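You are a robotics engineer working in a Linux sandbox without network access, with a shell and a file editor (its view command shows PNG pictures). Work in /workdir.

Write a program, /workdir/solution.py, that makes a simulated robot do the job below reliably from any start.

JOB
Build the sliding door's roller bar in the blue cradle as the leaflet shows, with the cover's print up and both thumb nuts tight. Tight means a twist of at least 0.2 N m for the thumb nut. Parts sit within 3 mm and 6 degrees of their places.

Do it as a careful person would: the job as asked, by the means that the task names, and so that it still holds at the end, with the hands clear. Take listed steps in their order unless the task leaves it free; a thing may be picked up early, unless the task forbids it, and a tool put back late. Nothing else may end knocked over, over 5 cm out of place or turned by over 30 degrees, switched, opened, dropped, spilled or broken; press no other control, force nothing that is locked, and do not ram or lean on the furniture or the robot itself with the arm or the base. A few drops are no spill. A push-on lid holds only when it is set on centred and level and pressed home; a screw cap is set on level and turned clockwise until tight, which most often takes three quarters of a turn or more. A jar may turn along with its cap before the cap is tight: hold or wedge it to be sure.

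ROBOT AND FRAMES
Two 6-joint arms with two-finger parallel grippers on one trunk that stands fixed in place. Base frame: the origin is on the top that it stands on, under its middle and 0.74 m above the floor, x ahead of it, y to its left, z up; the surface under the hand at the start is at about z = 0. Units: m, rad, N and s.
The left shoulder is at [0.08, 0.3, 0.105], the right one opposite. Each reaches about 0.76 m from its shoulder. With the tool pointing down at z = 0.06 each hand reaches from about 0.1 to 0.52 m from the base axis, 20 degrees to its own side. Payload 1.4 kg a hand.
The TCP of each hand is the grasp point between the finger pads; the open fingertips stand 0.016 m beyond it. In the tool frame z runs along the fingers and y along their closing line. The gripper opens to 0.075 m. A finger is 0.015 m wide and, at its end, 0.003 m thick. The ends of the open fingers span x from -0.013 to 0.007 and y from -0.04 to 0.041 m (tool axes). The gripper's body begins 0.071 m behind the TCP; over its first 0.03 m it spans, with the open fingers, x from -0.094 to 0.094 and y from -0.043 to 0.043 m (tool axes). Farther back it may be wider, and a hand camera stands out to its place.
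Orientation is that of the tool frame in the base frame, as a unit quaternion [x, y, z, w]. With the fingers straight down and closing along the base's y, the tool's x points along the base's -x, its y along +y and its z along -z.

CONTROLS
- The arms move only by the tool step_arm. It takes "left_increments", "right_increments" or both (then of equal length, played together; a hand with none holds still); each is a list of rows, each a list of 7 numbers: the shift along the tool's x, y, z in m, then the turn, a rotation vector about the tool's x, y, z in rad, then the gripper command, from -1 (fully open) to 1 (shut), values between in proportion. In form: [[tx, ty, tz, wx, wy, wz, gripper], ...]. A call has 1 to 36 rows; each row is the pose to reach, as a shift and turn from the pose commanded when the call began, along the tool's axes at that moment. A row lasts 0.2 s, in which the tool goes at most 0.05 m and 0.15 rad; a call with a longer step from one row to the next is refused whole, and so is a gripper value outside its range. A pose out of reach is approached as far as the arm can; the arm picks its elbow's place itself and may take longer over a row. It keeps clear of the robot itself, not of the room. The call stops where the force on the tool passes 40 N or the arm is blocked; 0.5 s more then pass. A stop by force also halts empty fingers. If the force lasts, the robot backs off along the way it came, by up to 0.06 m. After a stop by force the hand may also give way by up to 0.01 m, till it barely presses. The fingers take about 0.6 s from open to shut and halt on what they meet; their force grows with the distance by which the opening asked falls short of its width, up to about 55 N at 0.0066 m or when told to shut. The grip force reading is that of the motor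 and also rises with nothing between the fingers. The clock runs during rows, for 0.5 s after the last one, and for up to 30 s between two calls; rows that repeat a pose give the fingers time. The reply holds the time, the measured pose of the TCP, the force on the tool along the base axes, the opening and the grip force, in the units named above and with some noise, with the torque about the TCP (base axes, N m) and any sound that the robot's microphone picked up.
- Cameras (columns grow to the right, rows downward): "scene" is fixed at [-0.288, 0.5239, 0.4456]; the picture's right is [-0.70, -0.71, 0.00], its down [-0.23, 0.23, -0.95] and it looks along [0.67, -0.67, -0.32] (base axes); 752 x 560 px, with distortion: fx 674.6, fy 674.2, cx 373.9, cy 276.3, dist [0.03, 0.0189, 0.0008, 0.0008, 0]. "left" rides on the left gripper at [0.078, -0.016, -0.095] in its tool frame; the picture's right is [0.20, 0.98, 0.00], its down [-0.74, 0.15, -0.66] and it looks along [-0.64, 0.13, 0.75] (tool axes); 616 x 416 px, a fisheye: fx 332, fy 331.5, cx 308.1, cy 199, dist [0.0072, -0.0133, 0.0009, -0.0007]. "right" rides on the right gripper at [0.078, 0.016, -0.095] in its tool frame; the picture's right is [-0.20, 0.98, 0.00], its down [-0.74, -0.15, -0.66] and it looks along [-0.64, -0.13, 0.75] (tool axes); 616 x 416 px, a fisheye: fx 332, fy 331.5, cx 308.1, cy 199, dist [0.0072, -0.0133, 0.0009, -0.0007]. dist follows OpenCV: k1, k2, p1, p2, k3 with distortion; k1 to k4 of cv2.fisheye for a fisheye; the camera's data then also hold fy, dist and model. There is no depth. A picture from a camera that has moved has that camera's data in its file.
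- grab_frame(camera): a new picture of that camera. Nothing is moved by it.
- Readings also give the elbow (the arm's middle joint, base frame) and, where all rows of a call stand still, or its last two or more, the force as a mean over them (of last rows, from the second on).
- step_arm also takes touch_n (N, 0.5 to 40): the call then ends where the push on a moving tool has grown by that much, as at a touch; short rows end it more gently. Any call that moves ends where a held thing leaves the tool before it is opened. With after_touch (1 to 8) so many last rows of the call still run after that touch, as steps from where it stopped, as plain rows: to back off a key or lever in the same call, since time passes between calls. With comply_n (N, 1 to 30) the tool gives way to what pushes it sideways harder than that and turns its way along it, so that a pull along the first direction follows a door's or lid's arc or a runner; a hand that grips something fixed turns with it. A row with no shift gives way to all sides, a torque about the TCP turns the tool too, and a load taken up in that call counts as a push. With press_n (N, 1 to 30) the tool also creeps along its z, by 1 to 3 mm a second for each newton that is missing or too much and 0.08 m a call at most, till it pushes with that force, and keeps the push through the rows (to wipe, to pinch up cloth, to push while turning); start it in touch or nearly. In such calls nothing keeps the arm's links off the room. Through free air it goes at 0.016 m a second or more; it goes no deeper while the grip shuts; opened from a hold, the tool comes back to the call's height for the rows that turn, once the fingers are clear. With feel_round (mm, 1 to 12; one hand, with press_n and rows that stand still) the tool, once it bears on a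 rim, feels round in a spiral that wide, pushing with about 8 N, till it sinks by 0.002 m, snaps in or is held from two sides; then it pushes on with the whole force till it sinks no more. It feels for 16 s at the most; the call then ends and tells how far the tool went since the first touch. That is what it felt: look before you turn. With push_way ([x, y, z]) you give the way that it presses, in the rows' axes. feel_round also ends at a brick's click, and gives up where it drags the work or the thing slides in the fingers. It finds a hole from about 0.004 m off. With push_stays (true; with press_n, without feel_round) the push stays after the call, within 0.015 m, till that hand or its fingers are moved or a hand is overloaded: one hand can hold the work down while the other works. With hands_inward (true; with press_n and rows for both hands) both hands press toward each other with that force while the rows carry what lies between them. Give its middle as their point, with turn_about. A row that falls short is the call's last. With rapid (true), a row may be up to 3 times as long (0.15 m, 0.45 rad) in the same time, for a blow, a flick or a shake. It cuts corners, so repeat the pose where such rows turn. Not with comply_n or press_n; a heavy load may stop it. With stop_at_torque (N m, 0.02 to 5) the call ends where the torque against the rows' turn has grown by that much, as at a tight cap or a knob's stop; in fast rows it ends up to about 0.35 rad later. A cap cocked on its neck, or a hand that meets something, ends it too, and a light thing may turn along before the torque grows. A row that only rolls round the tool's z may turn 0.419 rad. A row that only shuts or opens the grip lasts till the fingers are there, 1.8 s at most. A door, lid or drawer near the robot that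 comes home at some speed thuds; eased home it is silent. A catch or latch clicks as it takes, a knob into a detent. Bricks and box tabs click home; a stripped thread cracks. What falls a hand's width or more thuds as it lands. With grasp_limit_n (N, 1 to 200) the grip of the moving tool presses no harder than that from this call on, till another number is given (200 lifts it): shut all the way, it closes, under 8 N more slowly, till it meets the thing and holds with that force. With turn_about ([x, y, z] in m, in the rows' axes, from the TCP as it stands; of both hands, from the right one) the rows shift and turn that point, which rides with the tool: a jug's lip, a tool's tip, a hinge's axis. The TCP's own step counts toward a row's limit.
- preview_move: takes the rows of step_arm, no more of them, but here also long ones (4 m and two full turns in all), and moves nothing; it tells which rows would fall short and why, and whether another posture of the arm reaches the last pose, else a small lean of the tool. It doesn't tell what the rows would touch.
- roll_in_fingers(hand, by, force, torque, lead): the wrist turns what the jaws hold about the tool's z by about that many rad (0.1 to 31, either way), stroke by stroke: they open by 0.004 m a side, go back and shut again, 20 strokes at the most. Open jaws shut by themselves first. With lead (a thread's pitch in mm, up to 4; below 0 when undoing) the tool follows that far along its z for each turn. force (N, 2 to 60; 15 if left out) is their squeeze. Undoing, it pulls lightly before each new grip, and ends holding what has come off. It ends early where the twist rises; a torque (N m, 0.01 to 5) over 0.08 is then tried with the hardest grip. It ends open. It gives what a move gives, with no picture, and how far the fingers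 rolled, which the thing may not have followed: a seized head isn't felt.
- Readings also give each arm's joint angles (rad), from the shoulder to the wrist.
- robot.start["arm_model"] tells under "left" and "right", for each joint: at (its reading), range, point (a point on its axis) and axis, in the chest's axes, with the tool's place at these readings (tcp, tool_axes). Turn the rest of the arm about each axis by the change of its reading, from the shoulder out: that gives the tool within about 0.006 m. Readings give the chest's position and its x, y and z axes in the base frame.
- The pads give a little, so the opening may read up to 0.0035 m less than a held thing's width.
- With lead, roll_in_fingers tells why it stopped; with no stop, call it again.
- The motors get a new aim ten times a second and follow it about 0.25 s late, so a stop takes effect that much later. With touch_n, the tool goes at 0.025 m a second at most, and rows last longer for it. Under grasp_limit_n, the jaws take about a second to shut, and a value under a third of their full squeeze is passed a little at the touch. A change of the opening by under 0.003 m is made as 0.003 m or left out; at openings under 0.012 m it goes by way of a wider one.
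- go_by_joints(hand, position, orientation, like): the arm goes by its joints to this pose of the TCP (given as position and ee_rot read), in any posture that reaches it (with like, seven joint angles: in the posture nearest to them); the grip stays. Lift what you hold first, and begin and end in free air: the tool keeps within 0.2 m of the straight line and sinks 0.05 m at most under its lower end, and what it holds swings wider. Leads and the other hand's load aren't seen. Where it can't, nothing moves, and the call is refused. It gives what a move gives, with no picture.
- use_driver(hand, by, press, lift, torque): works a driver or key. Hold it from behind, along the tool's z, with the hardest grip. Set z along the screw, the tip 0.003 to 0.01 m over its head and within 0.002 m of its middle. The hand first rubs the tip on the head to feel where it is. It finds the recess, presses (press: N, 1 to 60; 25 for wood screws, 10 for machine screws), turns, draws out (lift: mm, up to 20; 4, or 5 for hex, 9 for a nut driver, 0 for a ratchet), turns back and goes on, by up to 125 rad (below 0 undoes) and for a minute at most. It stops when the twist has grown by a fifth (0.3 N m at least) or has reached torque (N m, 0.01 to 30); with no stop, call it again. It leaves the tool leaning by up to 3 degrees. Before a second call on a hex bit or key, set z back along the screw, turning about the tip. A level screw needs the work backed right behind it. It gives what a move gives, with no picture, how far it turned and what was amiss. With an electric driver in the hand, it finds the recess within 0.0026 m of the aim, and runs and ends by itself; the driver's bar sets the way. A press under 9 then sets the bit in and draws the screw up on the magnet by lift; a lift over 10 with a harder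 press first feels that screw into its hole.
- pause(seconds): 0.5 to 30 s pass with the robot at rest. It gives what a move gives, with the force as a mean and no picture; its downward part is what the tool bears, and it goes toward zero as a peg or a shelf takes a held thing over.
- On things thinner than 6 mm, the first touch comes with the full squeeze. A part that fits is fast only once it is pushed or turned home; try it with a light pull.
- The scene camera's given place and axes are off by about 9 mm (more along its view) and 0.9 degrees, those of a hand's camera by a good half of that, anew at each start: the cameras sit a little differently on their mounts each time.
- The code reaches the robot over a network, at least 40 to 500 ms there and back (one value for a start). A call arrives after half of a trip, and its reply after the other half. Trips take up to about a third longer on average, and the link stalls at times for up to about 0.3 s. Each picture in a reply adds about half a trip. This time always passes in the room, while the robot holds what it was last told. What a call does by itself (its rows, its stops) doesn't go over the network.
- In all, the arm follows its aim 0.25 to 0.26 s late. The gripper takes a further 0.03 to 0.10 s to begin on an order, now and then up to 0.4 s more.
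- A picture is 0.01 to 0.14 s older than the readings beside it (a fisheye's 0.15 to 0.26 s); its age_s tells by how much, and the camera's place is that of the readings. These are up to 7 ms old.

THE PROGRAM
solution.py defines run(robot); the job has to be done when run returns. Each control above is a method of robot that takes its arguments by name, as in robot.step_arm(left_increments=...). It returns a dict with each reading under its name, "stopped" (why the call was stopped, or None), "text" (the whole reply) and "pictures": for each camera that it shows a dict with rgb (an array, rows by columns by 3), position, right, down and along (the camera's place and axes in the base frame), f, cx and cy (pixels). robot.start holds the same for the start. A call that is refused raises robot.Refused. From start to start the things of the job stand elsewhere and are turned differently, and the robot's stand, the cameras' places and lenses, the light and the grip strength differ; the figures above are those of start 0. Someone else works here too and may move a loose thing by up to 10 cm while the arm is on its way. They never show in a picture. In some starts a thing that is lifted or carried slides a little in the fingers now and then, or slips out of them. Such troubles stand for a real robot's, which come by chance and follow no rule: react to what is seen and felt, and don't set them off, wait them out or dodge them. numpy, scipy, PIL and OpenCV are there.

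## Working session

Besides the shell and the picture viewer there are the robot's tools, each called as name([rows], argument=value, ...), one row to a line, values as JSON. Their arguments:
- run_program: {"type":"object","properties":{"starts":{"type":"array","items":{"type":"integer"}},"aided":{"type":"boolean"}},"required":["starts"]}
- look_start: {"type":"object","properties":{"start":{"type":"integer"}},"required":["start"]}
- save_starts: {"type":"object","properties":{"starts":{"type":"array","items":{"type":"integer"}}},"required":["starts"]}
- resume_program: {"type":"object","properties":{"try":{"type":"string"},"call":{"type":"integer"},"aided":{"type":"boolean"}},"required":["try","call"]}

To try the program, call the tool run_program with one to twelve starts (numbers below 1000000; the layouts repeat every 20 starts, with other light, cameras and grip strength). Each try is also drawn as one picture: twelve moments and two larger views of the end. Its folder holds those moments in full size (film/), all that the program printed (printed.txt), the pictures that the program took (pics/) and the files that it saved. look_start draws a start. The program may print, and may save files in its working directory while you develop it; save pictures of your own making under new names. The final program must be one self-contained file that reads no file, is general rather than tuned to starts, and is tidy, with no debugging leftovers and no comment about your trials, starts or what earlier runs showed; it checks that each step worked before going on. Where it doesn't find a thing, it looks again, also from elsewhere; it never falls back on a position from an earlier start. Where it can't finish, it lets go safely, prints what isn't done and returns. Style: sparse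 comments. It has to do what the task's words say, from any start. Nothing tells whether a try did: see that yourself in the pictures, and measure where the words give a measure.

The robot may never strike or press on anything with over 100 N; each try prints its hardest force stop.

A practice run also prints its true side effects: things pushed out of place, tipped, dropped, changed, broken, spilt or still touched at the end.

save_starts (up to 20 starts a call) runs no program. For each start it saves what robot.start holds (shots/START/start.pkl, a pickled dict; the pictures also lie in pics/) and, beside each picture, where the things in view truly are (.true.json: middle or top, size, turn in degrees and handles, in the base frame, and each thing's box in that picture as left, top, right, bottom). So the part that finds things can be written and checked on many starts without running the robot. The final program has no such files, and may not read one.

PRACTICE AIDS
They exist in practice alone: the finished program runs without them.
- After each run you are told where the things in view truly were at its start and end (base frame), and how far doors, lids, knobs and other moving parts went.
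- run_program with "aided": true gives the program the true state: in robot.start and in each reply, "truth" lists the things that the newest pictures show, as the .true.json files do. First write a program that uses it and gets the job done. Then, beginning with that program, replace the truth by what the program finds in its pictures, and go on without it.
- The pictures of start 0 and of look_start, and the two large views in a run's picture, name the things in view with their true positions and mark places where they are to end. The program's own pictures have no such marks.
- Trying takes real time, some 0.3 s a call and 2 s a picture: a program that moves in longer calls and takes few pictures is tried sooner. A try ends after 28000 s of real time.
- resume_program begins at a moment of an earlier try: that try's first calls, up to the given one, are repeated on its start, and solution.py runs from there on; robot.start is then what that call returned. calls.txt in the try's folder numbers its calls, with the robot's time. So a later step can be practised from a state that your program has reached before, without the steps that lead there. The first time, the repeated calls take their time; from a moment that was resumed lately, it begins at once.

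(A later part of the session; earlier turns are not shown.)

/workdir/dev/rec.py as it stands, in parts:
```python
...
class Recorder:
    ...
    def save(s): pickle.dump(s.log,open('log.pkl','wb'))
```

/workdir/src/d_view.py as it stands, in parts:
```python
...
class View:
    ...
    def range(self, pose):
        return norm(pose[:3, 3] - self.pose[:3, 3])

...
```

run_program(starts=[180,181,182,184,185,187,188,191,192,199])

```text
start 180: the program ran to its end; ended at 1497 s after 586 calls; force stops 0; side effects: none; picture: runs/037_start180/film.png
truly, at the start (base frame, m): axle plate middle [0.462, 0.161, 0.025], turned 23.0 degrees; flanged bush middle [0.508, -0.205, 0.008], turned 106.0 degrees; grooved wheel middle [0.365, -0.543, 0.006], turned -167.0 degrees; flanged bush middle [0.191, -0.089, 0.008], turned -120.0 degrees; grooved wheel middle [0.301, -0.465, 0.006], turned 160.0 degrees; flanged bush middle [0.491, -0.152, 0.008], turned -21.0 degrees; grooved wheel middle [0.244, -0.164, 0.006], turned -9.0 degrees; flanged bush middle [0.158, -0.021, 0.008], turned -129.0 degrees; spacer sleeve middle [0.285, 0.104, 0.008], turned 63.0 degrees; end buffer middle [0.217, 0.191, 0.008], turned 30.0 degrees; spacer sleeve middle [0.266, 0.022, 0.008], turned 147.0 degrees; end buffer middle [0.398, 0.21, 0.008], turned -3.0 degrees; track guide middle [0.243, -0.622, 0.008], turned 15.0 degrees; cover plate middle [0.476, -0.42, 0.016], turned -81.0 degrees; thumb nut middle [0.435, -0.199, 0.007], turned 170.0 degrees; thumb nut middle [0.279, -0.521, 0.007], turned 91.0 degrees
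truly, at the end (base frame, m): axle plate middle [0.33, -0.199, 0.042], turned -90.0 degrees; grooved wheel middle [0.319, -0.244, 0.036], turned -90.0 degrees; flanged bush middle [0.32, -0.154, 0.036], turned -134.0 degrees; grooved wheel middle [0.321, -0.154, 0.036], turned -140.0 degrees; flanged bush middle [0.32, -0.244, 0.036], turned -59.0 degrees; grooved wheel middle [0.32, -0.094, 0.036], turned -7.0 degrees; flanged bush middle [0.321, -0.094, 0.036], turned -143.0 degrees; grooved wheel middle [0.32, -0.304, 0.036], turned -28.0 degrees; spacer sleeve middle [0.341, -0.275, 0.036], turned 19.0 degrees; end buffer middle [0.329, -0.341, 0.036], turned -90.0 degrees; spacer sleeve middle [0.342, -0.125, 0.036], turned 133.0 degrees; end buffer middle [0.331, -0.057, 0.036], turned -91.0 degrees; track guide middle [0.321, -0.199, 0.036], turned -90.0 degrees; cover plate middle [0.33, -0.199, 0.046], turned -91.0 degrees; thumb nut middle [0.342, -0.275, 0.055], turned 125.0 degrees; thumb nut middle [0.343, -0.125, 0.055], turned 157.0 degrees
The roller bar is built and both nuts are tight.

start 181: the program ran to its end; ended at 2147 s after 699 calls; force stops 0; side effects: none; picture: runs/037_start181/film.png
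truly, at the start (base frame, m): axle plate middle [0.604, 0.542, 0.033], turned -81.0 degrees; flanged bush middle [0.257, 0.352, 0.008], turned -125.0 degrees; grooved wheel middle [0.344, -0.188, 0.006], turned -52.0 degrees; flanged bush middle [0.532, 0.39, 0.008], turned -13.0 degrees; grooved wheel middle [0.183, 0.288, 0.006], turned 75.0 degrees; flanged bush middle [0.786, 0.188, 0.008], turned 46.0 degrees; grooved wheel middle [0.246, 0.113, 0.006], turned -101.0 degrees; flanged bush middle [0.566, 0.57, 0.008], turned -99.0 degrees; grooved wheel middle [0.104, -0.08, 0.006], turned 139.0 degrees; spacer sleeve middle [0.605, 0.342, 0.008], turned -123.0 degrees; end buffer middle [0.609, 0.529, 0.008], turned -55.0 degrees; spacer sleeve middle [0.459, 0.429, 0.008], turned -153.0 degrees; end buffer middle [0.49, 0.103, 0.008], turned -68.0 degrees; track guide middle [0.424, 0.328, 0.008], turned 50.0 degrees; cover plate middle [0.322, -0.104, 0.016], turned -133.0 degrees; thumb nut middle [0.189, -0.058, 0.007], turned 134.0 degrees
truly, at the end (base frame, m): axle plate middle [0.41, 0.155, 0.042], turned -135.0 degrees; grooved wheel middle [0.371, 0.132, 0.036], turned -23.0 degrees; grooved wheel middle [0.327, 0.089, 0.036], turned 76.0 degrees; grooved wheel middle [0.478, 0.236, 0.036], turned -27.0 degrees; grooved wheel middle [0.434, 0.194, 0.036], turned -147.0 degrees; end buffer middle [0.308, 0.056, 0.036], turned -135.0 degrees; end buffer middle [0.511, 0.255, 0.036], turned 44.0 degrees; track guide middle [0.403, 0.162, 0.036], turned -136.0 degrees; cover plate middle [0.409, 0.155, 0.046], turned -135.0 degrees; thumb nut middle [0.365, 0.094, 0.055], turned 135.0 degrees; thumb nut middle [0.472, 0.2, 0.055], turned -54.0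 degrees; box of wood screws middle [0.269, -0.424, 0.026], turned -126.0 degrees; plate rest middle [0.322, -0.104, 0.007], turned -133.0 degrees
The roller bar is built and both nuts are tight.

start 182: the program ran to its end; ended at 1655 s after 586 calls; force stops 0; side effects: none; picture: runs/037_start182/film.png
truly, at the start (base frame, m): axle plate middle [0.334, 0.41, 0.018], turned 45.0 degrees; flanged bush middle [0.602, 0.297, 0.008], turned 13.0 degrees; grooved wheel middle [0.384, -0.418, 0.006], turned -29.0 degrees; flanged bush middle [0.073, 0.455, 0.008], turned -72.0 degrees; grooved wheel middle [0.402, -0.253, 0.006], turned -40.0 degrees; flanged bush middle [0.429, 0.08, 0.008], turned 8.0 degrees; grooved wheel middle [0.229, -0.049, 0.006], turned -75.0 degrees; flanged bush middle [0.486, 0.093, 0.008], turned -50.0 degrees; grooved wheel middle [0.172, -0.326, 0.006], turned 76.0 degrees; end buffer middle [0.298, 0.442, 0.008], turned -135.0 degrees; track guide middle [0.379, -0.172, 0.008], turned 13.0 degrees; cover plate middle [0.485, -0.15, 0.016], turned -87.0 degrees; thumb nut middle [0.212, 0.079, 0.007], turned -22.0 degrees; thumb nut middle [0.307, -0.291, 0.007], turned 13.0 degrees; plate rest middle [0.454, 0.242, 0.007], turned -91.0 degrees; plate rest middle [0.485, -0.15, 0.007], turned -87.0 degrees
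truly, at the end (base frame, m): axle plate middle [0.33, 0.05, 0.042], turned -90.0 degrees; grooved wheel middle [0.321, 0.095, 0.036], turned 44.0 degrees; flanged bush middle [0.319, 0.005, 0.036], turned 122.0 degrees; grooved wheel middle [0.319, 0.005, 0.036], turned -43.0 degrees; grooved wheel middle [0.32, 0.156, 0.036], turned -16.0 degrees; grooved wheel middle [0.319, -0.055, 0.036], turned 104.0 degrees; end buffer middle [0.331, 0.192, 0.036], turned 89.0 degrees; track guide middle [0.321, 0.05, 0.036], turned -91.0 degrees; cover plate middle [0.329, 0.049, 0.046], turned -90.0 degrees; thumb nut middle [0.343, 0.125, 0.055], turned -41.0 degrees; thumb nut middle [0.342, -0.025, 0.055], turned 25.0 degrees; plate rest middle [0.454, 0.242, 0.007], turned -91.0 degrees; plate rest middle [0.484, -0.15, 0.007], turned -87.0 degrees
The roller bar is built and both nuts are tight.

start 184: the program ran to its end; ended at 1580 s after 620 calls; force stops 0; side effects: none; picture: runs/037_start184/film.png
truly, at the start (base frame, m): axle plate middle [0.413, -0.131, 0.029], turned 82.0 degrees; flanged bush middle [0.085, 0.15, 0.008], turned -162.0 degrees; grooved wheel middle [0.407, -0.482, 0.006], turned -34.0 degrees; flanged bush middle [0.07, -0.039, 0.008], turned 16.0 degrees; grooved wheel middle [0.345, -0.357, 0.006], turned -126.0 degrees; flanged bush middle [0.263, -0.221, 0.008], turned 50.0 degrees; grooved wheel middle [0.343, -0.25, 0.006], turned 31.0 degrees; flanged bush middle [0.141, -0.007, 0.008], turned 20.0 degrees; grooved wheel middle [0.594, -0.269, 0.006], turned -7.0 degrees; spacer sleeve middle [0.404, 0.205, 0.008], turned -50.0 degrees; end buffer middle [0.192, 0.043, 0.008], turned 3.0 degrees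; spacer sleeve middle [0.149, 0.17, 0.008], turned 27.0 degrees; end buffer middle [0.154, -0.127, 0.008], turned -147.0 degrees; track guide middle [0.684, -0.41, 0.008], turned 73.0 degrees; cover plate middle [0.643, -0.205, 0.016], turned -45.0 degrees; thumb nut middle [0.685, -0.152, 0.007], turned -50.0 degrees
truly, at the end (base frame, m): axle plate middle [0.41, -0.155, 0.042], turned -45.0 degrees; grooved wheel middle [0.434, -0.194, 0.036], turned 12.0 degrees; grooved wheel middle [0.371, -0.13, 0.036], turned -111.0 degrees; grooved wheel middle [0.329, -0.087, 0.036], turned 46.0 degrees; grooved wheel middle [0.477, -0.236, 0.036], turned 10.0 degrees; spacer sleeve middle [0.471, -0.2, 0.036], turned 148.0 degrees; end buffer middle [0.509, -0.256, 0.036], turned -46.0 degrees; spacer sleeve middle [0.365, -0.093, 0.036], turned -32.0 degrees; end buffer middle [0.31, -0.054, 0.036], turned 135.0 degrees; track guide middle [0.403, -0.161, 0.036], turned -45.0 degrees; cover plate middle [0.409, -0.156, 0.046], turned -45.0 degrees; thumb nut middle [0.471, -0.2, 0.055], turned -57.0 degrees; thumb nut middle [0.366, -0.093, 0.055], turned 129.0 degrees; plate rest middle [0.361, 0.078, 0.007], turned -45.0 degrees
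The roller bar is built and both nuts are tight.

start 185: the program ran to its end; ended at 1758 s after 585 calls; force stops 0; side effects: none; picture: runs/037_start185/film.png
truly, at the start (base frame, m): axle plate middle [0.412, 0.184, 0.022], turned 145.0 degrees; flanged bush middle [0.451, -0.049, 0.008], turned 9.0 degrees; grooved wheel middle [0.3, -0.354, 0.006], turned -118.0 degrees; flanged bush middle [0.191, -0.03, 0.008], turned 165.0 degrees; grooved wheel middle [0.15, -0.107, 0.006], turned 79.0 degrees; flanged bush middle [0.392, 0.395, 0.008], turned 166.0 degrees; grooved wheel middle [0.241, -0.206, 0.006], turned -94.0 degrees; flanged bush middle [0.142, 0.184, 0.008], turned 122.0 degrees; grooved wheel middle [0.265, -0.434, 0.006], turned -158.0 degrees; spacer sleeve middle [0.204, 0.058, 0.008], turned 120.0 degrees; end buffer middle [0.095, 0.134, 0.008], turned -91.0 degrees; spacer sleeve middle [0.166, 0.34, 0.008], turned -40.0 degrees; end buffer middle [0.215, 0.151, 0.008], turned 159.0 degrees; track guide middle [0.251, -0.092, 0.008], turned 149.0 degrees; cover plate middle [0.48, -0.232, 0.016], turned -102.0 degrees; thumb nut middle [0.392, -0.256, 0.007], turned 34.0 degrees
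truly, at the end (base frame, m): axle plate middle [0.33, -0.05, 0.042], turned -90.0 degrees; flanged bush middle [0.32, -0.095, 0.036], turned 11.0 degrees; grooved wheel middle [0.321, -0.004, 0.036], turned -58.0 degrees; grooved wheel middle [0.321, 0.055, 0.036], turned 139.0 degrees; grooved wheel middle [0.319, -0.095, 0.036], turned -93.0 degrees; grooved wheel middle [0.319, -0.156, 0.036], turned -98.0 degrees; end buffer middle [0.329, -0.192, 0.036], turned -90.0 degrees; spacer sleeve middle [0.341, -0.126, 0.036], turned 122.0 degrees; track guide middle [0.321, -0.05, 0.036], turned -91.0 degrees; cover plate middle [0.329, -0.05, 0.046], turned -90.0 degrees; thumb nut middle [0.343, 0.025, 0.055], turned 36.0 degrees; thumb nut middle [0.342, -0.125, 0.055], turned 54.0 degrees; plate rest middle [0.48, -0.232, 0.007], turned -102.0 degrees; plate rest middle [0.46, 0.15, 0.007], turned -90.0 degrees
The roller bar is built and both nuts are tight.

start 187: the program ran to its end; ended at 1558 s after 610 calls; force stops 0; side effects: none; picture: runs/037_start187/film.png
truly, at the start (base frame, m): axle plate middle [0.28, -0.239, 0.026], turned 133.0 degrees; flanged bush middle [0.205, -0.067, 0.008], turned -8.0 degrees; grooved wheel middle [0.524, -0.497, 0.006], turned 128.0 degrees; flanged bush middle [0.322, -0.144, 0.008], turned 64.0 degrees; grooved wheel middle [0.671, -0.407, 0.006], turned 123.0 degrees; flanged bush middle [0.215, -0.206, 0.008], turned 111.0 degrees; grooved wheel middle [0.493, -0.141, 0.006], turned -168.0 degrees; flanged bush middle [0.17, 0.113, 0.008], turned 2.0 degrees; grooved wheel middle [0.343, -0.449, 0.006], turned -142.0 degrees; spacer sleeve middle [0.376, 0.188, 0.008], turned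 -153.0 degrees; end buffer middle [0.277, -0.174, 0.008], turned -65.0 degrees; end buffer middle [-0.004, -0.175, 0.008], turned -125.0 degrees; track guide middle [0.502, -0.404, 0.008], turned 78.0 degrees; cover plate middle [0.645, -0.167, 0.016], turned -41.0 degrees; thumb nut middle [0.585, -0.293, 0.007], turned 153.0 degrees; thumb nut middle [0.563, -0.353, 0.007], turned 138.0 degrees
truly, at the end (base frame, m): axle plate middle [0.41, -0.156, 0.042], turned -45.0 degrees; grooved wheel middle [0.435, -0.195, 0.036], turned 169.0 degrees; grooved wheel middle [0.476, -0.238, 0.036], turned 135.0 degrees; grooved wheel middle [0.372, -0.13, 0.036], turned -155.0 degrees; grooved wheel middle [0.33, -0.088, 0.036], turned -100.0 degrees; spacer sleeve middle [0.471, -0.201, 0.036], turned 116.0 degrees; end buffer middle [0.311, -0.055, 0.036], turned -46.0 degrees; end buffer middle [0.51, -0.257, 0.036], turned -45.0 degrees; track guide middle [0.404, -0.163, 0.036], turned -46.0 degrees; cover plate middle [0.41, -0.156, 0.046], turned -46.0 degrees; thumb nut middle [0.472, -0.201, 0.055], turned 139.0 degrees; thumb nut middle [0.366, -0.094, 0.055], turned 155.0 degrees; plate rest middle [0.361, 0.078, 0.007], turned -45.0 degrees
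The roller bar is built and both nuts are tight.

start 188: the program ran to its end; ended at 1291 s after 528 calls; force stops 0; side effects: none; picture: runs/037_start188/film.png
truly, at the start (base frame, m): axle plate middle [0.256, -0.111, 0.023], turned 102.0 degrees; flanged bush middle [0.352, 0.151, 0.008], turned -47.0 degrees; grooved wheel middle [0.275, -0.479, 0.006], turned 93.0 degrees; flanged bush middle [0.101, 0.025, 0.008], turned -108.0 degrees; grooved wheel middle [0.206, -0.365, 0.006], turned -42.0 degrees; flanged bush middle [0.502, 0.108, 0.008], turned 171.0 degrees; grooved wheel middle [0.233, -0.28, 0.006], turned -169.0 degrees; flanged bush middle [0.124, 0.069, 0.008], turned 149.0 degrees; grooved wheel middle [0.369, -0.681, 0.006], turned 71.0 degrees; spacer sleeve middle [0.115, 0.169, 0.008], turned 171.0 degrees; end buffer middle [0.396, 0.002, 0.008], turned -178.0 degrees; end buffer middle [0.407, 0.191, 0.008], turned 114.0 degrees; track guide middle [0.182, -0.606, 0.008], turned -105.0 degrees; cover plate middle [0.442, -0.329, 0.016], turned -95.0 degrees; thumb nut middle [0.175, -0.42, 0.007], turned 11.0 degrees; thumb nut middle [0.361, -0.614, 0.007], turned 16.0 degrees
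truly, at the end (base frame, m): axle plate middle [0.33, -0.25, 0.042], turned -90.0 degrees; grooved wheel middle [0.275, -0.479, 0.006], turned 93.0 degrees; flanged bush middle [0.319, -0.295, 0.036], turned 164.0 degrees; grooved wheel middle [0.206, -0.365, 0.006], turned -42.0 degrees; flanged bush middle [0.319, -0.355, 0.036], turned 94.0 degrees; grooved wheel middle [0.233, -0.28, 0.006], turned -169.0 degrees; flanged bush middle [0.32, -0.205, 0.036], turned 176.0 degrees; grooved wheel middle [0.369, -0.681, 0.006], turned 71.0 degrees; spacer sleeve middle [0.115, 0.169, 0.008], turned 171.0 degrees; end buffer middle [0.396, 0.002, 0.008], turned -178.0 degrees; end buffer middle [0.407, 0.191, 0.008], turned 114.0 degrees; track guide middle [0.182, -0.606, 0.008], turned -105.0 degrees; cover plate middle [0.442, -0.329, 0.016], turned -95.0 degrees; thumb nut middle [0.175, -0.42, 0.007], turned 11.0 degrees; thumb nut middle [0.361, -0.614, 0.007], turned 16.0 degrees; plate rest middle [0.442, -0.329, 0.007], turned -95.0 degrees
Not done: bush, wheel, wheel, wheel, wheel, spacer, spacer, guide, buffer, buffer, cover, nut, nut.

start 191: the program ran to its end; ended at 1686 s after 603 calls; force stops 0; side effects: none; picture: runs/037_start191/film.png
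truly, at the start (base frame, m): axle plate middle [0.468, 0.136, 0.032], turned 66.0 degrees; flanged bush middle [0.258, 0.223, 0.008], turned -104.0 degrees; grooved wheel middle [0.207, -0.206, 0.006], turned 150.0 degrees; flanged bush middle [0.151, -0.055, 0.008], turned 161.0 degrees; grooved wheel middle [0.133, -0.405, 0.006], turned -149.0 degrees; flanged bush middle [0.453, 0.248, 0.008], turned -6.0 degrees; grooved wheel middle [0.21, -0.285, 0.006], turned -67.0 degrees; end buffer middle [0.52, -0.045, 0.008], turned -75.0 degrees; spacer sleeve middle [0.238, 0.015, 0.008], turned 84.0 degrees; end buffer middle [0.256, 0.078, 0.008], turned -86.0 degrees; track guide middle [0.24, -0.131, 0.008], turned -37.0 degrees; cover plate middle [0.481, -0.246, 0.016], turned -103.0 degrees; thumb nut middle [0.368, -0.388, 0.007], turned -156.0 degrees; thumb nut middle [0.296, -0.439, 0.007], turned -26.0 degrees; plate rest middle [0.481, -0.246, 0.007], turned -103.0 degrees; plate rest middle [0.456, 0.049, 0.007], turned -97.0 degrees
truly, at the end (base frame, m): axle plate middle [0.33, -0.15, 0.042], turned -90.0 degrees; grooved wheel middle [0.321, -0.044, 0.036], turned 165.0 degrees; flanged bush middle [0.32, -0.104, 0.036], turned 131.0 degrees; grooved wheel middle [0.319, -0.254, 0.036], turned -120.0 degrees; flanged bush middle [0.321, -0.045, 0.036], turned 76.0 degrees; grooved wheel middle [0.32, -0.195, 0.036], turned -8.0 degrees; flanged bush middle [0.32, -0.254, 0.036], turned -109.0 degrees; grooved wheel middle [0.321, -0.104, 0.036], turned -8.0 degrees; spacer sleeve middle [0.341, -0.225, 0.036], turned 180.0 degrees; end buffer middle [0.329, -0.292, 0.036], turned -90.0 degrees; spacer sleeve middle [0.342, -0.075, 0.036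], turned 43.0 degrees; end buffer middle [0.331, -0.008, 0.036], turned -90.0 degrees; track guide middle [0.321, -0.15, 0.036], turned -91.0 degrees; cover plate middle [0.33, -0.149, 0.046], turned -90.0 degrees; thumb nut middle [0.343, -0.075, 0.055], turned -124.0 degrees; thumb nut middle [0.341, -0.225, 0.055], turned -21.0 degrees
The roller bar is built and both nuts are tight.

start 192: the program ran to its end; ended at 1669 s after 607 calls; force stops 0; side effects: none; picture: runs/037_start192/film.png
truly, at the start (base frame, m): axle plate middle [0.233, 0.106, 0.024], turned 31.0 degrees; flanged bush middle [0.271, 0.377, 0.008], turned -49.0 degrees; grooved wheel middle [0.251, -0.142, 0.006], turned 129.0 degrees; flanged bush middle [0.183, 0.537, 0.008], turned 93.0 degrees; grooved wheel middle [0.352, -0.077, 0.006], turned -168.0 degrees; flanged bush middle [0.271, 0.534, 0.008], turned 170.0 degrees; grooved wheel middle [0.388, 0.007, 0.006], turned -152.0 degrees; flanged bush middle [0.129, 0.32, 0.008], turned -174.0 degrees; grooved wheel middle [0.177, -0.042, 0.006], turned -180.0 degrees; spacer sleeve middle [0.364, 0.515, 0.008], turned -1.0 degrees; end buffer middle [0.395, 0.455, 0.008], turned -166.0 degrees; spacer sleeve middle [0.192, 0.235, 0.008], turned -167.0 degrees; end buffer middle [0.239, 0.294, 0.008], turned 70.0 degrees; track guide middle [0.392, -0.236, 0.008], turned -167.0 degrees; cover plate middle [0.46, -0.05, 0.016], turned -90.0 degrees; thumb nut middle [0.19, -0.148, 0.007], turned 82.0 degrees
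truly, at the end (base frame, m): axle plate middle [0.33, 0.15, 0.042], turned -90.0 degrees; grooved wheel middle [0.32, 0.105, 0.036], turned 159.0 degrees; grooved wheel middle [0.32, 0.195, 0.036], turned -139.0 degrees; grooved wheel middle [0.319, 0.045, 0.036], turned 178.0 degrees; grooved wheel middle [0.321, 0.255, 0.036], turned -135.0 degrees; end buffer middle [0.331, 0.292, 0.036], turned 89.0 degrees; end buffer middle [0.329, 0.008, 0.036], turned -91.0 degrees; track guide middle [0.321, 0.15, 0.036], turned -90.0 degrees; cover plate middle [0.329, 0.149, 0.046], turned -91.0 degrees; thumb nut middle [0.341, 0.075, 0.055], turned 74.0 degrees; thumb nut middle [0.343, 0.225, 0.055], turned 112.0 degrees; plate rest middle [0.46, 0.35, 0.007], turned -90.0 degrees
The roller bar is built and both nuts are tight.

start 199: the program ran to its end; ended at 1478 s after 567 calls; force stops 0; side effects: none; picture: runs/037_start199/film.png
truly, at the start (base frame, m): axle plate middle [0.301, 0.104, 0.028], turned -57.0 degrees; flanged bush middle [0.307, -0.172, 0.008], turned -6.0 degrees; grooved wheel middle [0.45, -0.068, 0.006], turned 147.0 degrees; flanged bush middle [0.105, 0.075, 0.008], turned -139.0 degrees; grooved wheel middle [0.57, -0.49, 0.006], turned -25.0 degrees; flanged bush middle [0.195, -0.191, 0.008], turned -31.0 degrees; grooved wheel middle [0.31, -0.353, 0.006], turned 108.0 degrees; flanged bush middle [0.241, -0.318, 0.008], turned 143.0 degrees; grooved wheel middle [0.726, -0.406, 0.006], turned 131.0 degrees; spacer sleeve middle [0.146, -0.09, 0.008], turned -93.0 degrees; end buffer middle [0.185, -0.063, 0.008], turned -18.0 degrees; spacer sleeve middle [0.054, -0.083, 0.008], turned -121.0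 degrees; end buffer middle [0.131, 0.133, 0.008], turned 8.0 degrees; track guide middle [0.356, -0.23, 0.008], turned -130.0 degrees; cover plate middle [0.643, -0.205, 0.016], turned -45.0 degrees; thumb nut middle [0.5, -0.153, 0.007], turned 72.0 degrees
truly, at the end (base frame, m): axle plate middle [0.41, -0.156, 0.042], turned -45.0 degrees; flanged bush middle [0.329, -0.088, 0.036], turned 9.0 degrees; grooved wheel middle [0.371, -0.13, 0.036], turned 148.0 degrees; flanged bush middle [0.476, -0.237, 0.036], turned -168.0 degrees; grooved wheel middle [0.435, -0.195, 0.036], turned 5.0 degrees; flanged bush middle [0.371, -0.13, 0.036], turned 15.0 degrees; grooved wheel middle [0.33, -0.088, 0.036], turned 124.0 degrees; flanged bush middle [0.435, -0.194, 0.036], turned 174.0 degrees; grooved wheel middle [0.476, -0.237, 0.036], turned 155.0 degrees; spacer sleeve middle [0.366, -0.094, 0.036], turned -167.0 degrees; end buffer middle [0.31, -0.054, 0.036], turned -46.0 degrees; spacer sleeve middle [0.471, -0.201, 0.036], turned -167.0 degrees; end buffer middle [0.509, -0.257, 0.036], turned -46.0 degrees; track guide middle [0.403, -0.162, 0.036], turned -45.0 degrees; cover plate middle [0.41, -0.157, 0.046], turned -46.0 degrees; thumb nut middle [0.471, -0.201, 0.055], turned 44.0 degrees
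The roller bar is built and both nuts are tight.
```

View /workdir/runs/037_start188/film.png

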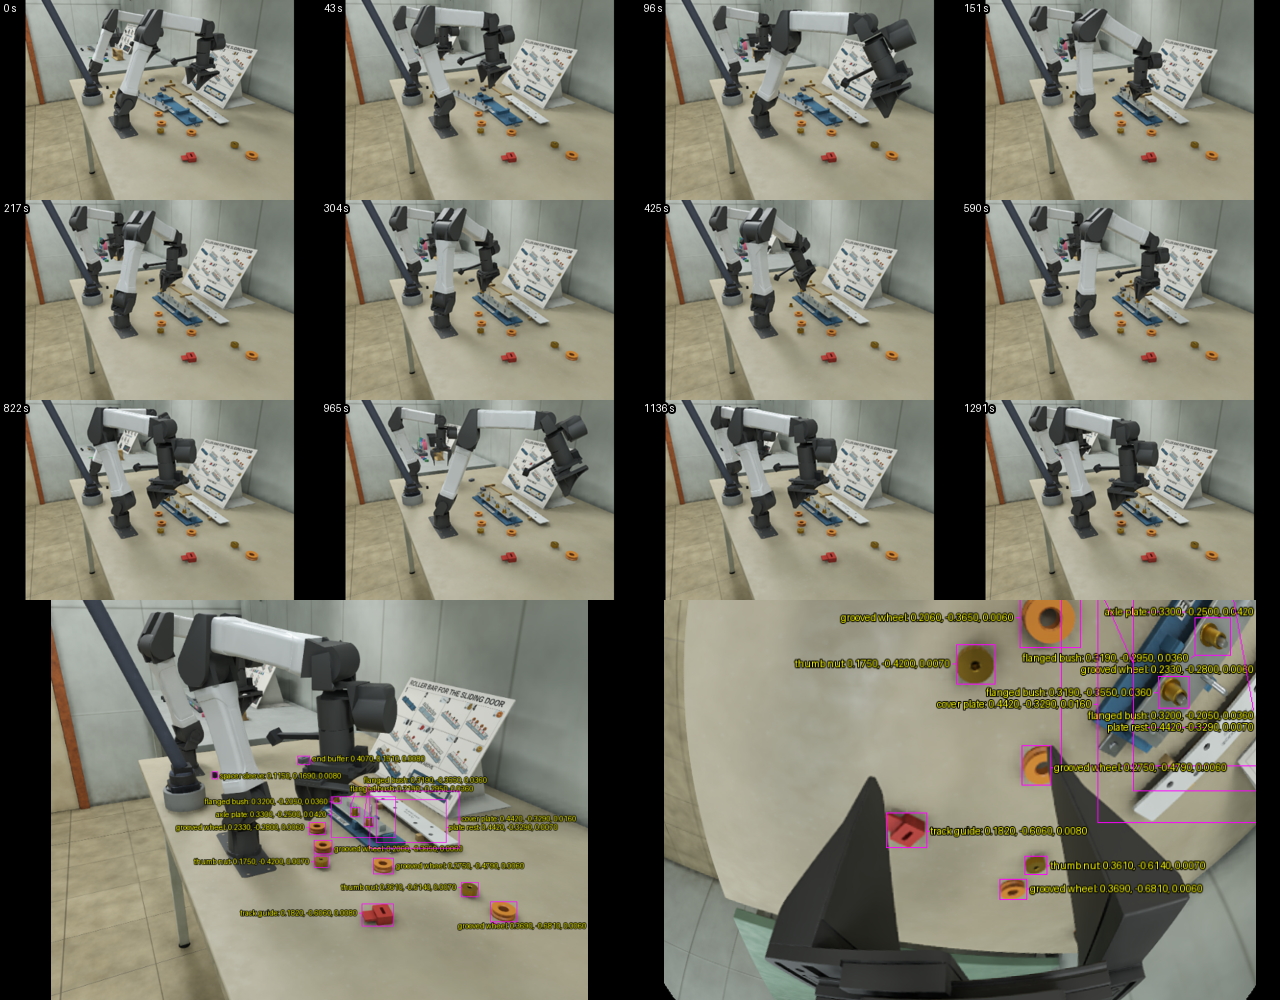

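```bash
cd /workdir
ls runs/037_start188 runs/037_start188/film; ls runs/037_start188/pics | wc -l; head -c 1500 runs/037_start188/calls.txt; cat dev/rep.py; cat dev/fd.py
```

```text
runs/037_start188:
calls.txt
film
film.png
pics
printed.txt
solution.py

runs/037_start188/film:
00_0s.png
01_43s.png
02_96s.png
03_151s.png
04_217s.png
05_304s.png
06_425s.png
07_590s.png
08_822s.png
09_965s.png
10_1136s.png
11_1291s.png
376
1 0.9 s go_by_joints
2 4.4 s step_arm
3 5.3 s go_by_joints
4 8.9 s step_arm
5 11.9 s step_arm
6 12.1 s grab_frame
7 16.1 s step_arm
8 16.4 s grab_frame
9 20.5 s step_arm
10 20.7 s grab_frame
11 25.4 s step_arm
12 25.7 s grab_frame
13 29.8 s step_arm
14 30.0 s grab_frame
15 34.0 s step_arm
16 34.2 s grab_frame
17 38.5 s step_arm
18 38.7 s grab_frame
19 43.0 s step_arm
20 43.2 s grab_frame
21 46.2 s step_arm
22 46.4 s grab_frame
23 50.5 s step_arm
24 50.7 s grab_frame
25 54.8 s step_arm
26 55.0 s grab_frame
27 59.7 s step_arm
28 59.9 s grab_frame
29 63.9 s step_arm
30 64.1 s grab_frame
31 68.2 s step_arm
32 68.4 s grab_frame
33 72.7 s step_arm
34 72.9 s grab_frame
35 77.2 s step_arm
36 77.4 s grab_frame
37 87.8 s step_arm
38 88.0 s grab_frame
39 91.4 s step_arm
40 91.6 s grab_frame
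41 95.9 s step_arm
42 96.1 s grab_frame
43 99.8 s step_arm
44 106.8 s step_arm
45 107.1 s grab_frame
46 110.2 s step_arm
47 110.4 s grab_frame
48 112.4 s step_arm
49 118.2 s step_arm
50 118.5 s grab_frame
51 120.4 s step_arm
52 123.8 s step_arm
53 125.1 s step_arm
54 127.4 s step_arm
55 135.5 s step_arm
56 139.1 s step_arm
57 139.3 s grab_frame
58 142.8 s step_arm
59 143.0 s grab_frame
60 146.7 s step_arm
61 146.9 s grab_frame
62 150.6 s step_arm
63 150.8 s grab_frame
64 154.3 s step_arm
65 155.5 s step_arm
66 155.7 s grab_frame
67 160.1 s step_arm
68 162.6 s step_arm
69 164.0 s step_arm
70 164.3 s grab_frame
71 173.0 s step_arm
72 174.4 s step_arm
73 174.6 s grab_frame
74 176.8 s step_arm
75 180.2 s"""rep(run, start, upto): resume from dump_start_fit.pkl and replay the record to call upto"""
from replay import *
def rep(run,start,upto):
    b,(k,)=dump('%s/dump_%d_fit.pkl'%(run,start)); R=Replay(run,upto); R.k=start
    for n,a,d in R.L[1:start+1]:
        for c in d['pictures']: R.n[c]+=1
    b.robot=R; b.scene.views=[]; b.steps=STEPS[k:]
    for key,v in vars(Scene(b.arms)).items(): vars(b.scene).setdefault(key,v)
    try: b.carry_out(STEPS[k])
    except End: pass
    return b
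"""fd.py runs... : last film frame, with what differs from the first in magenta -> /tmp/m.png"""
import sys,glob,cv2,numpy as np
from PIL import Image
ims=[]
for r in sys.argv[1:]:
    f=sorted(glob.glob(r+'/film/*.png')); a,b=(np.array(Image.open(x).convert('RGB')) for x in(f[0],f[-1]))
    d=abs(cv2.GaussianBlur(a,(0,0),1.2).astype(int)-cv2.GaussianBlur(b,(0,0),1.2)).max(2)>28; b[d]=(b[d]*.35+np.array([165,0,165])).astype(np.uint8)
    b=cv2.resize(b,(270,200),interpolation=cv2.INTER_AREA); cv2.putText(b,r.split('start')[1],(3,16),0,.55,(255,255,0),2); ims.append(b)
ims+=[ims[0]*0]*(-len(ims)%5); Image.fromarray(np.vstack([np.hstack(ims[i:i+5]) for i in range(0,len(ims),5)])).save('/tmp/m.png')
```

```bash
cd /workdir && ls runs/037_start188/pics | grep png | tr '\n' ' '; cat runs/037_start188/pics/$(ls runs/037_start188/pics | grep json | sed -n 30p); ls dev | tr '\n' ' '
```

```text
000_left.png 000_right.png 000_scene.png 008_left.png 010_left.png 013_left.png 015_left.png 018_left.png 021_left.png 023_left.png 026_left.png 028_right.png 031_right.png 033_right.png 036_right.png 038_right.png 041_right.png 043_right.png 046_right.png 049_right.png 051_right.png 054_right.png 058_right.png 060_right.png 064_right.png 073_right.png 076_right.png 078_right.png 081_right.png 084_right.png 089_right.png 093_right.png 102_right.png 104_right.png 106_right.png 111_right.png 114_right.png 117_right.png 121_right.png 124_right.png 129_right.png 132_right.png 137_right.png 140_right.png 147_right.png 149_right.png 156_right.png 159_right.png 163_right.png 166_right.png 171_right.png 174_right.png 176_right.png 181_right.png 184_right.png 188_right.png 192_right.png 198_right.png 201_right.png 210_right.png 212_right.png 216_right.png 219_right.png 224_right.png 227_right.png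 231_right.png 234_right.png 237_right.png 241_right.png 244_right.png 251_right.png 253_right.png 259_right.png 262_right.png 265_right.png 269_right.png 271_right.png 278_right.png 280_right.png 283_right.png 287_right.png 290_right.png 296_right.png 298_right.png 301_right.png 306_right.png 308_right.png 314_right.png 317_right.png 320_right.png 324_right.png 329_left.png 336_left.png 342_left.png 346_right.png 352_right.png 354_right.png 357_right.png 361_right.png 364_right.png 366_right.png 368_right.png 370_right.png 372_left.png 375_left.png 377_right.png 379_right.png 383_left.png 385_right.png 387_left.png 389_right.png 392_left.png 394_right.png 396_right.png 399_left.png 401_right.png 404_right.png 406_left.png 408_right.png 410_right.png 414_left.png 417_right.png 419_left.png 422_right.png 425_right.png 427_right.png 429_right.png 431_left.png 433_right.png 436_left.png 441_right.png 443_right.png 446_right.png 448_right.png 450_left.png 453_left.png 455_right.png 458_left.png 460_left.png 462_right.png 464_left.png 467_right.png 469_right.png 471_right.png 474_left.png 476_right.png 479_right.png 481_right.png 483_right.png 486_right.png 488_left.png 491_right.png 493_right.png 496_right.png 498_left.png 501_right.png 503_right.png 506_right.png 509_left.png 514_right.png 516_right.png 518_right.png 521_left.png 523_right.png 525_left.png 527_right.png 531_left.png 533_left.png 535_right.png 537_left.png 539_right.png 541_right.png 543_right.png 547_right.png 549_left.png 553_right.png 555_right.png 557_right.png 559_right.png 561_right.png 563_left.png 566_left.png 568_right.png 570_right.png 573_right.png 576_right.png 578_right.png 580_left.png {"position": [0.3469, -0.1718, 0.1392], "right": [0.9852, -0.1568, -0.068], "down": [-0.0677, -0.7234, 0.6871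], "along": [-0.1569, -0.6725, -0.7234], "f": 332.0, "cx": 308.1, "cy": 199.0, "fy": 331.5, "dist": [0.0072, -0.0133, 0.0009, -0.0007], "model": "fisheye", "age_s": 0.211}ba.pkl ba.py boxpose.py br.sh build.py cal.py close.py col.py data.py drops.py ed.py exlib.py fd.py fing.py fing2.py fing3.py geo.py km.py km2.py lib.py lint.py mk.sh mkf.sh models.py mont.py moved.py moves.py nut.py nut2.py odd.sh plot.py rec.py rect.py rel.py rep.py replay.py rough.py rough_005_start18.pkl rough_005_start38.pkl shp.py sk.sh slides.py snap.py t1.py t10.py t11.py t12.py t13.py t14.py t15.py t16.py t17.py t18.py t19.py t2.py t20.py t21.py t22.py t23.py t24.py t25.py t26.py t27.py t28.py t29.py t3.py t30.py t31.py t32.py t33.py t34.py t35.py t36.py t37.py t4.py t40.py t41.py t42.py t43.py t44.py t45.py t46.py t47.py t48.py t49.py t5.py t50.py t51.py t52.py t6.py t7.py t8.py t9.py tk.py tl.sh tr.py x_debug.py x_fault.py x_flip.py x_prev.py x_prev2.py x_prev3.py x_survey.py 
```

```bash
cd /workdir && cat > dev/sheet.py <<'E'
"""sheet.py run from to [cols] [w] -> /tmp/m.png"""
import sys,glob,cv2,numpy as np,os
from PIL import Image
r,a,b=sys.argv[1],int(sys.argv[2]),int(sys.argv[3]); C=int(sys.argv[4]) if len(sys.argv)>4 else 4; W=int(sys.argv[5]) if len(sys.argv)>5 else 400
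ims=[]
for f in sorted(glob.glob(r+'/pics/*.png'),key=lambda f:int(os.path.basename(f).split('_')[0])):
    n=os.path.basename(f)[:-4]
    if a<=int(n.split('_')[0])<=b:
        im=cv2.resize(np.array(Image.open(f).convert('RGB')),(W,W*416//616),interpolation=cv2.INTER_AREA); cv2.putText(im,n,(3,16),0,.55,(255,255,0),2); ims.append(im)
ims+=[ims[0]*0]*(-len(ims)%C); Image.fromarray(np.vstack([np.hstack(ims[i:i+C]) for i in range(0,len(ims),C)])).save('/tmp/m.png')
E
python3 dev/sheet.py runs/037_start188 89 364 9 210
```

```text
(no output)
```

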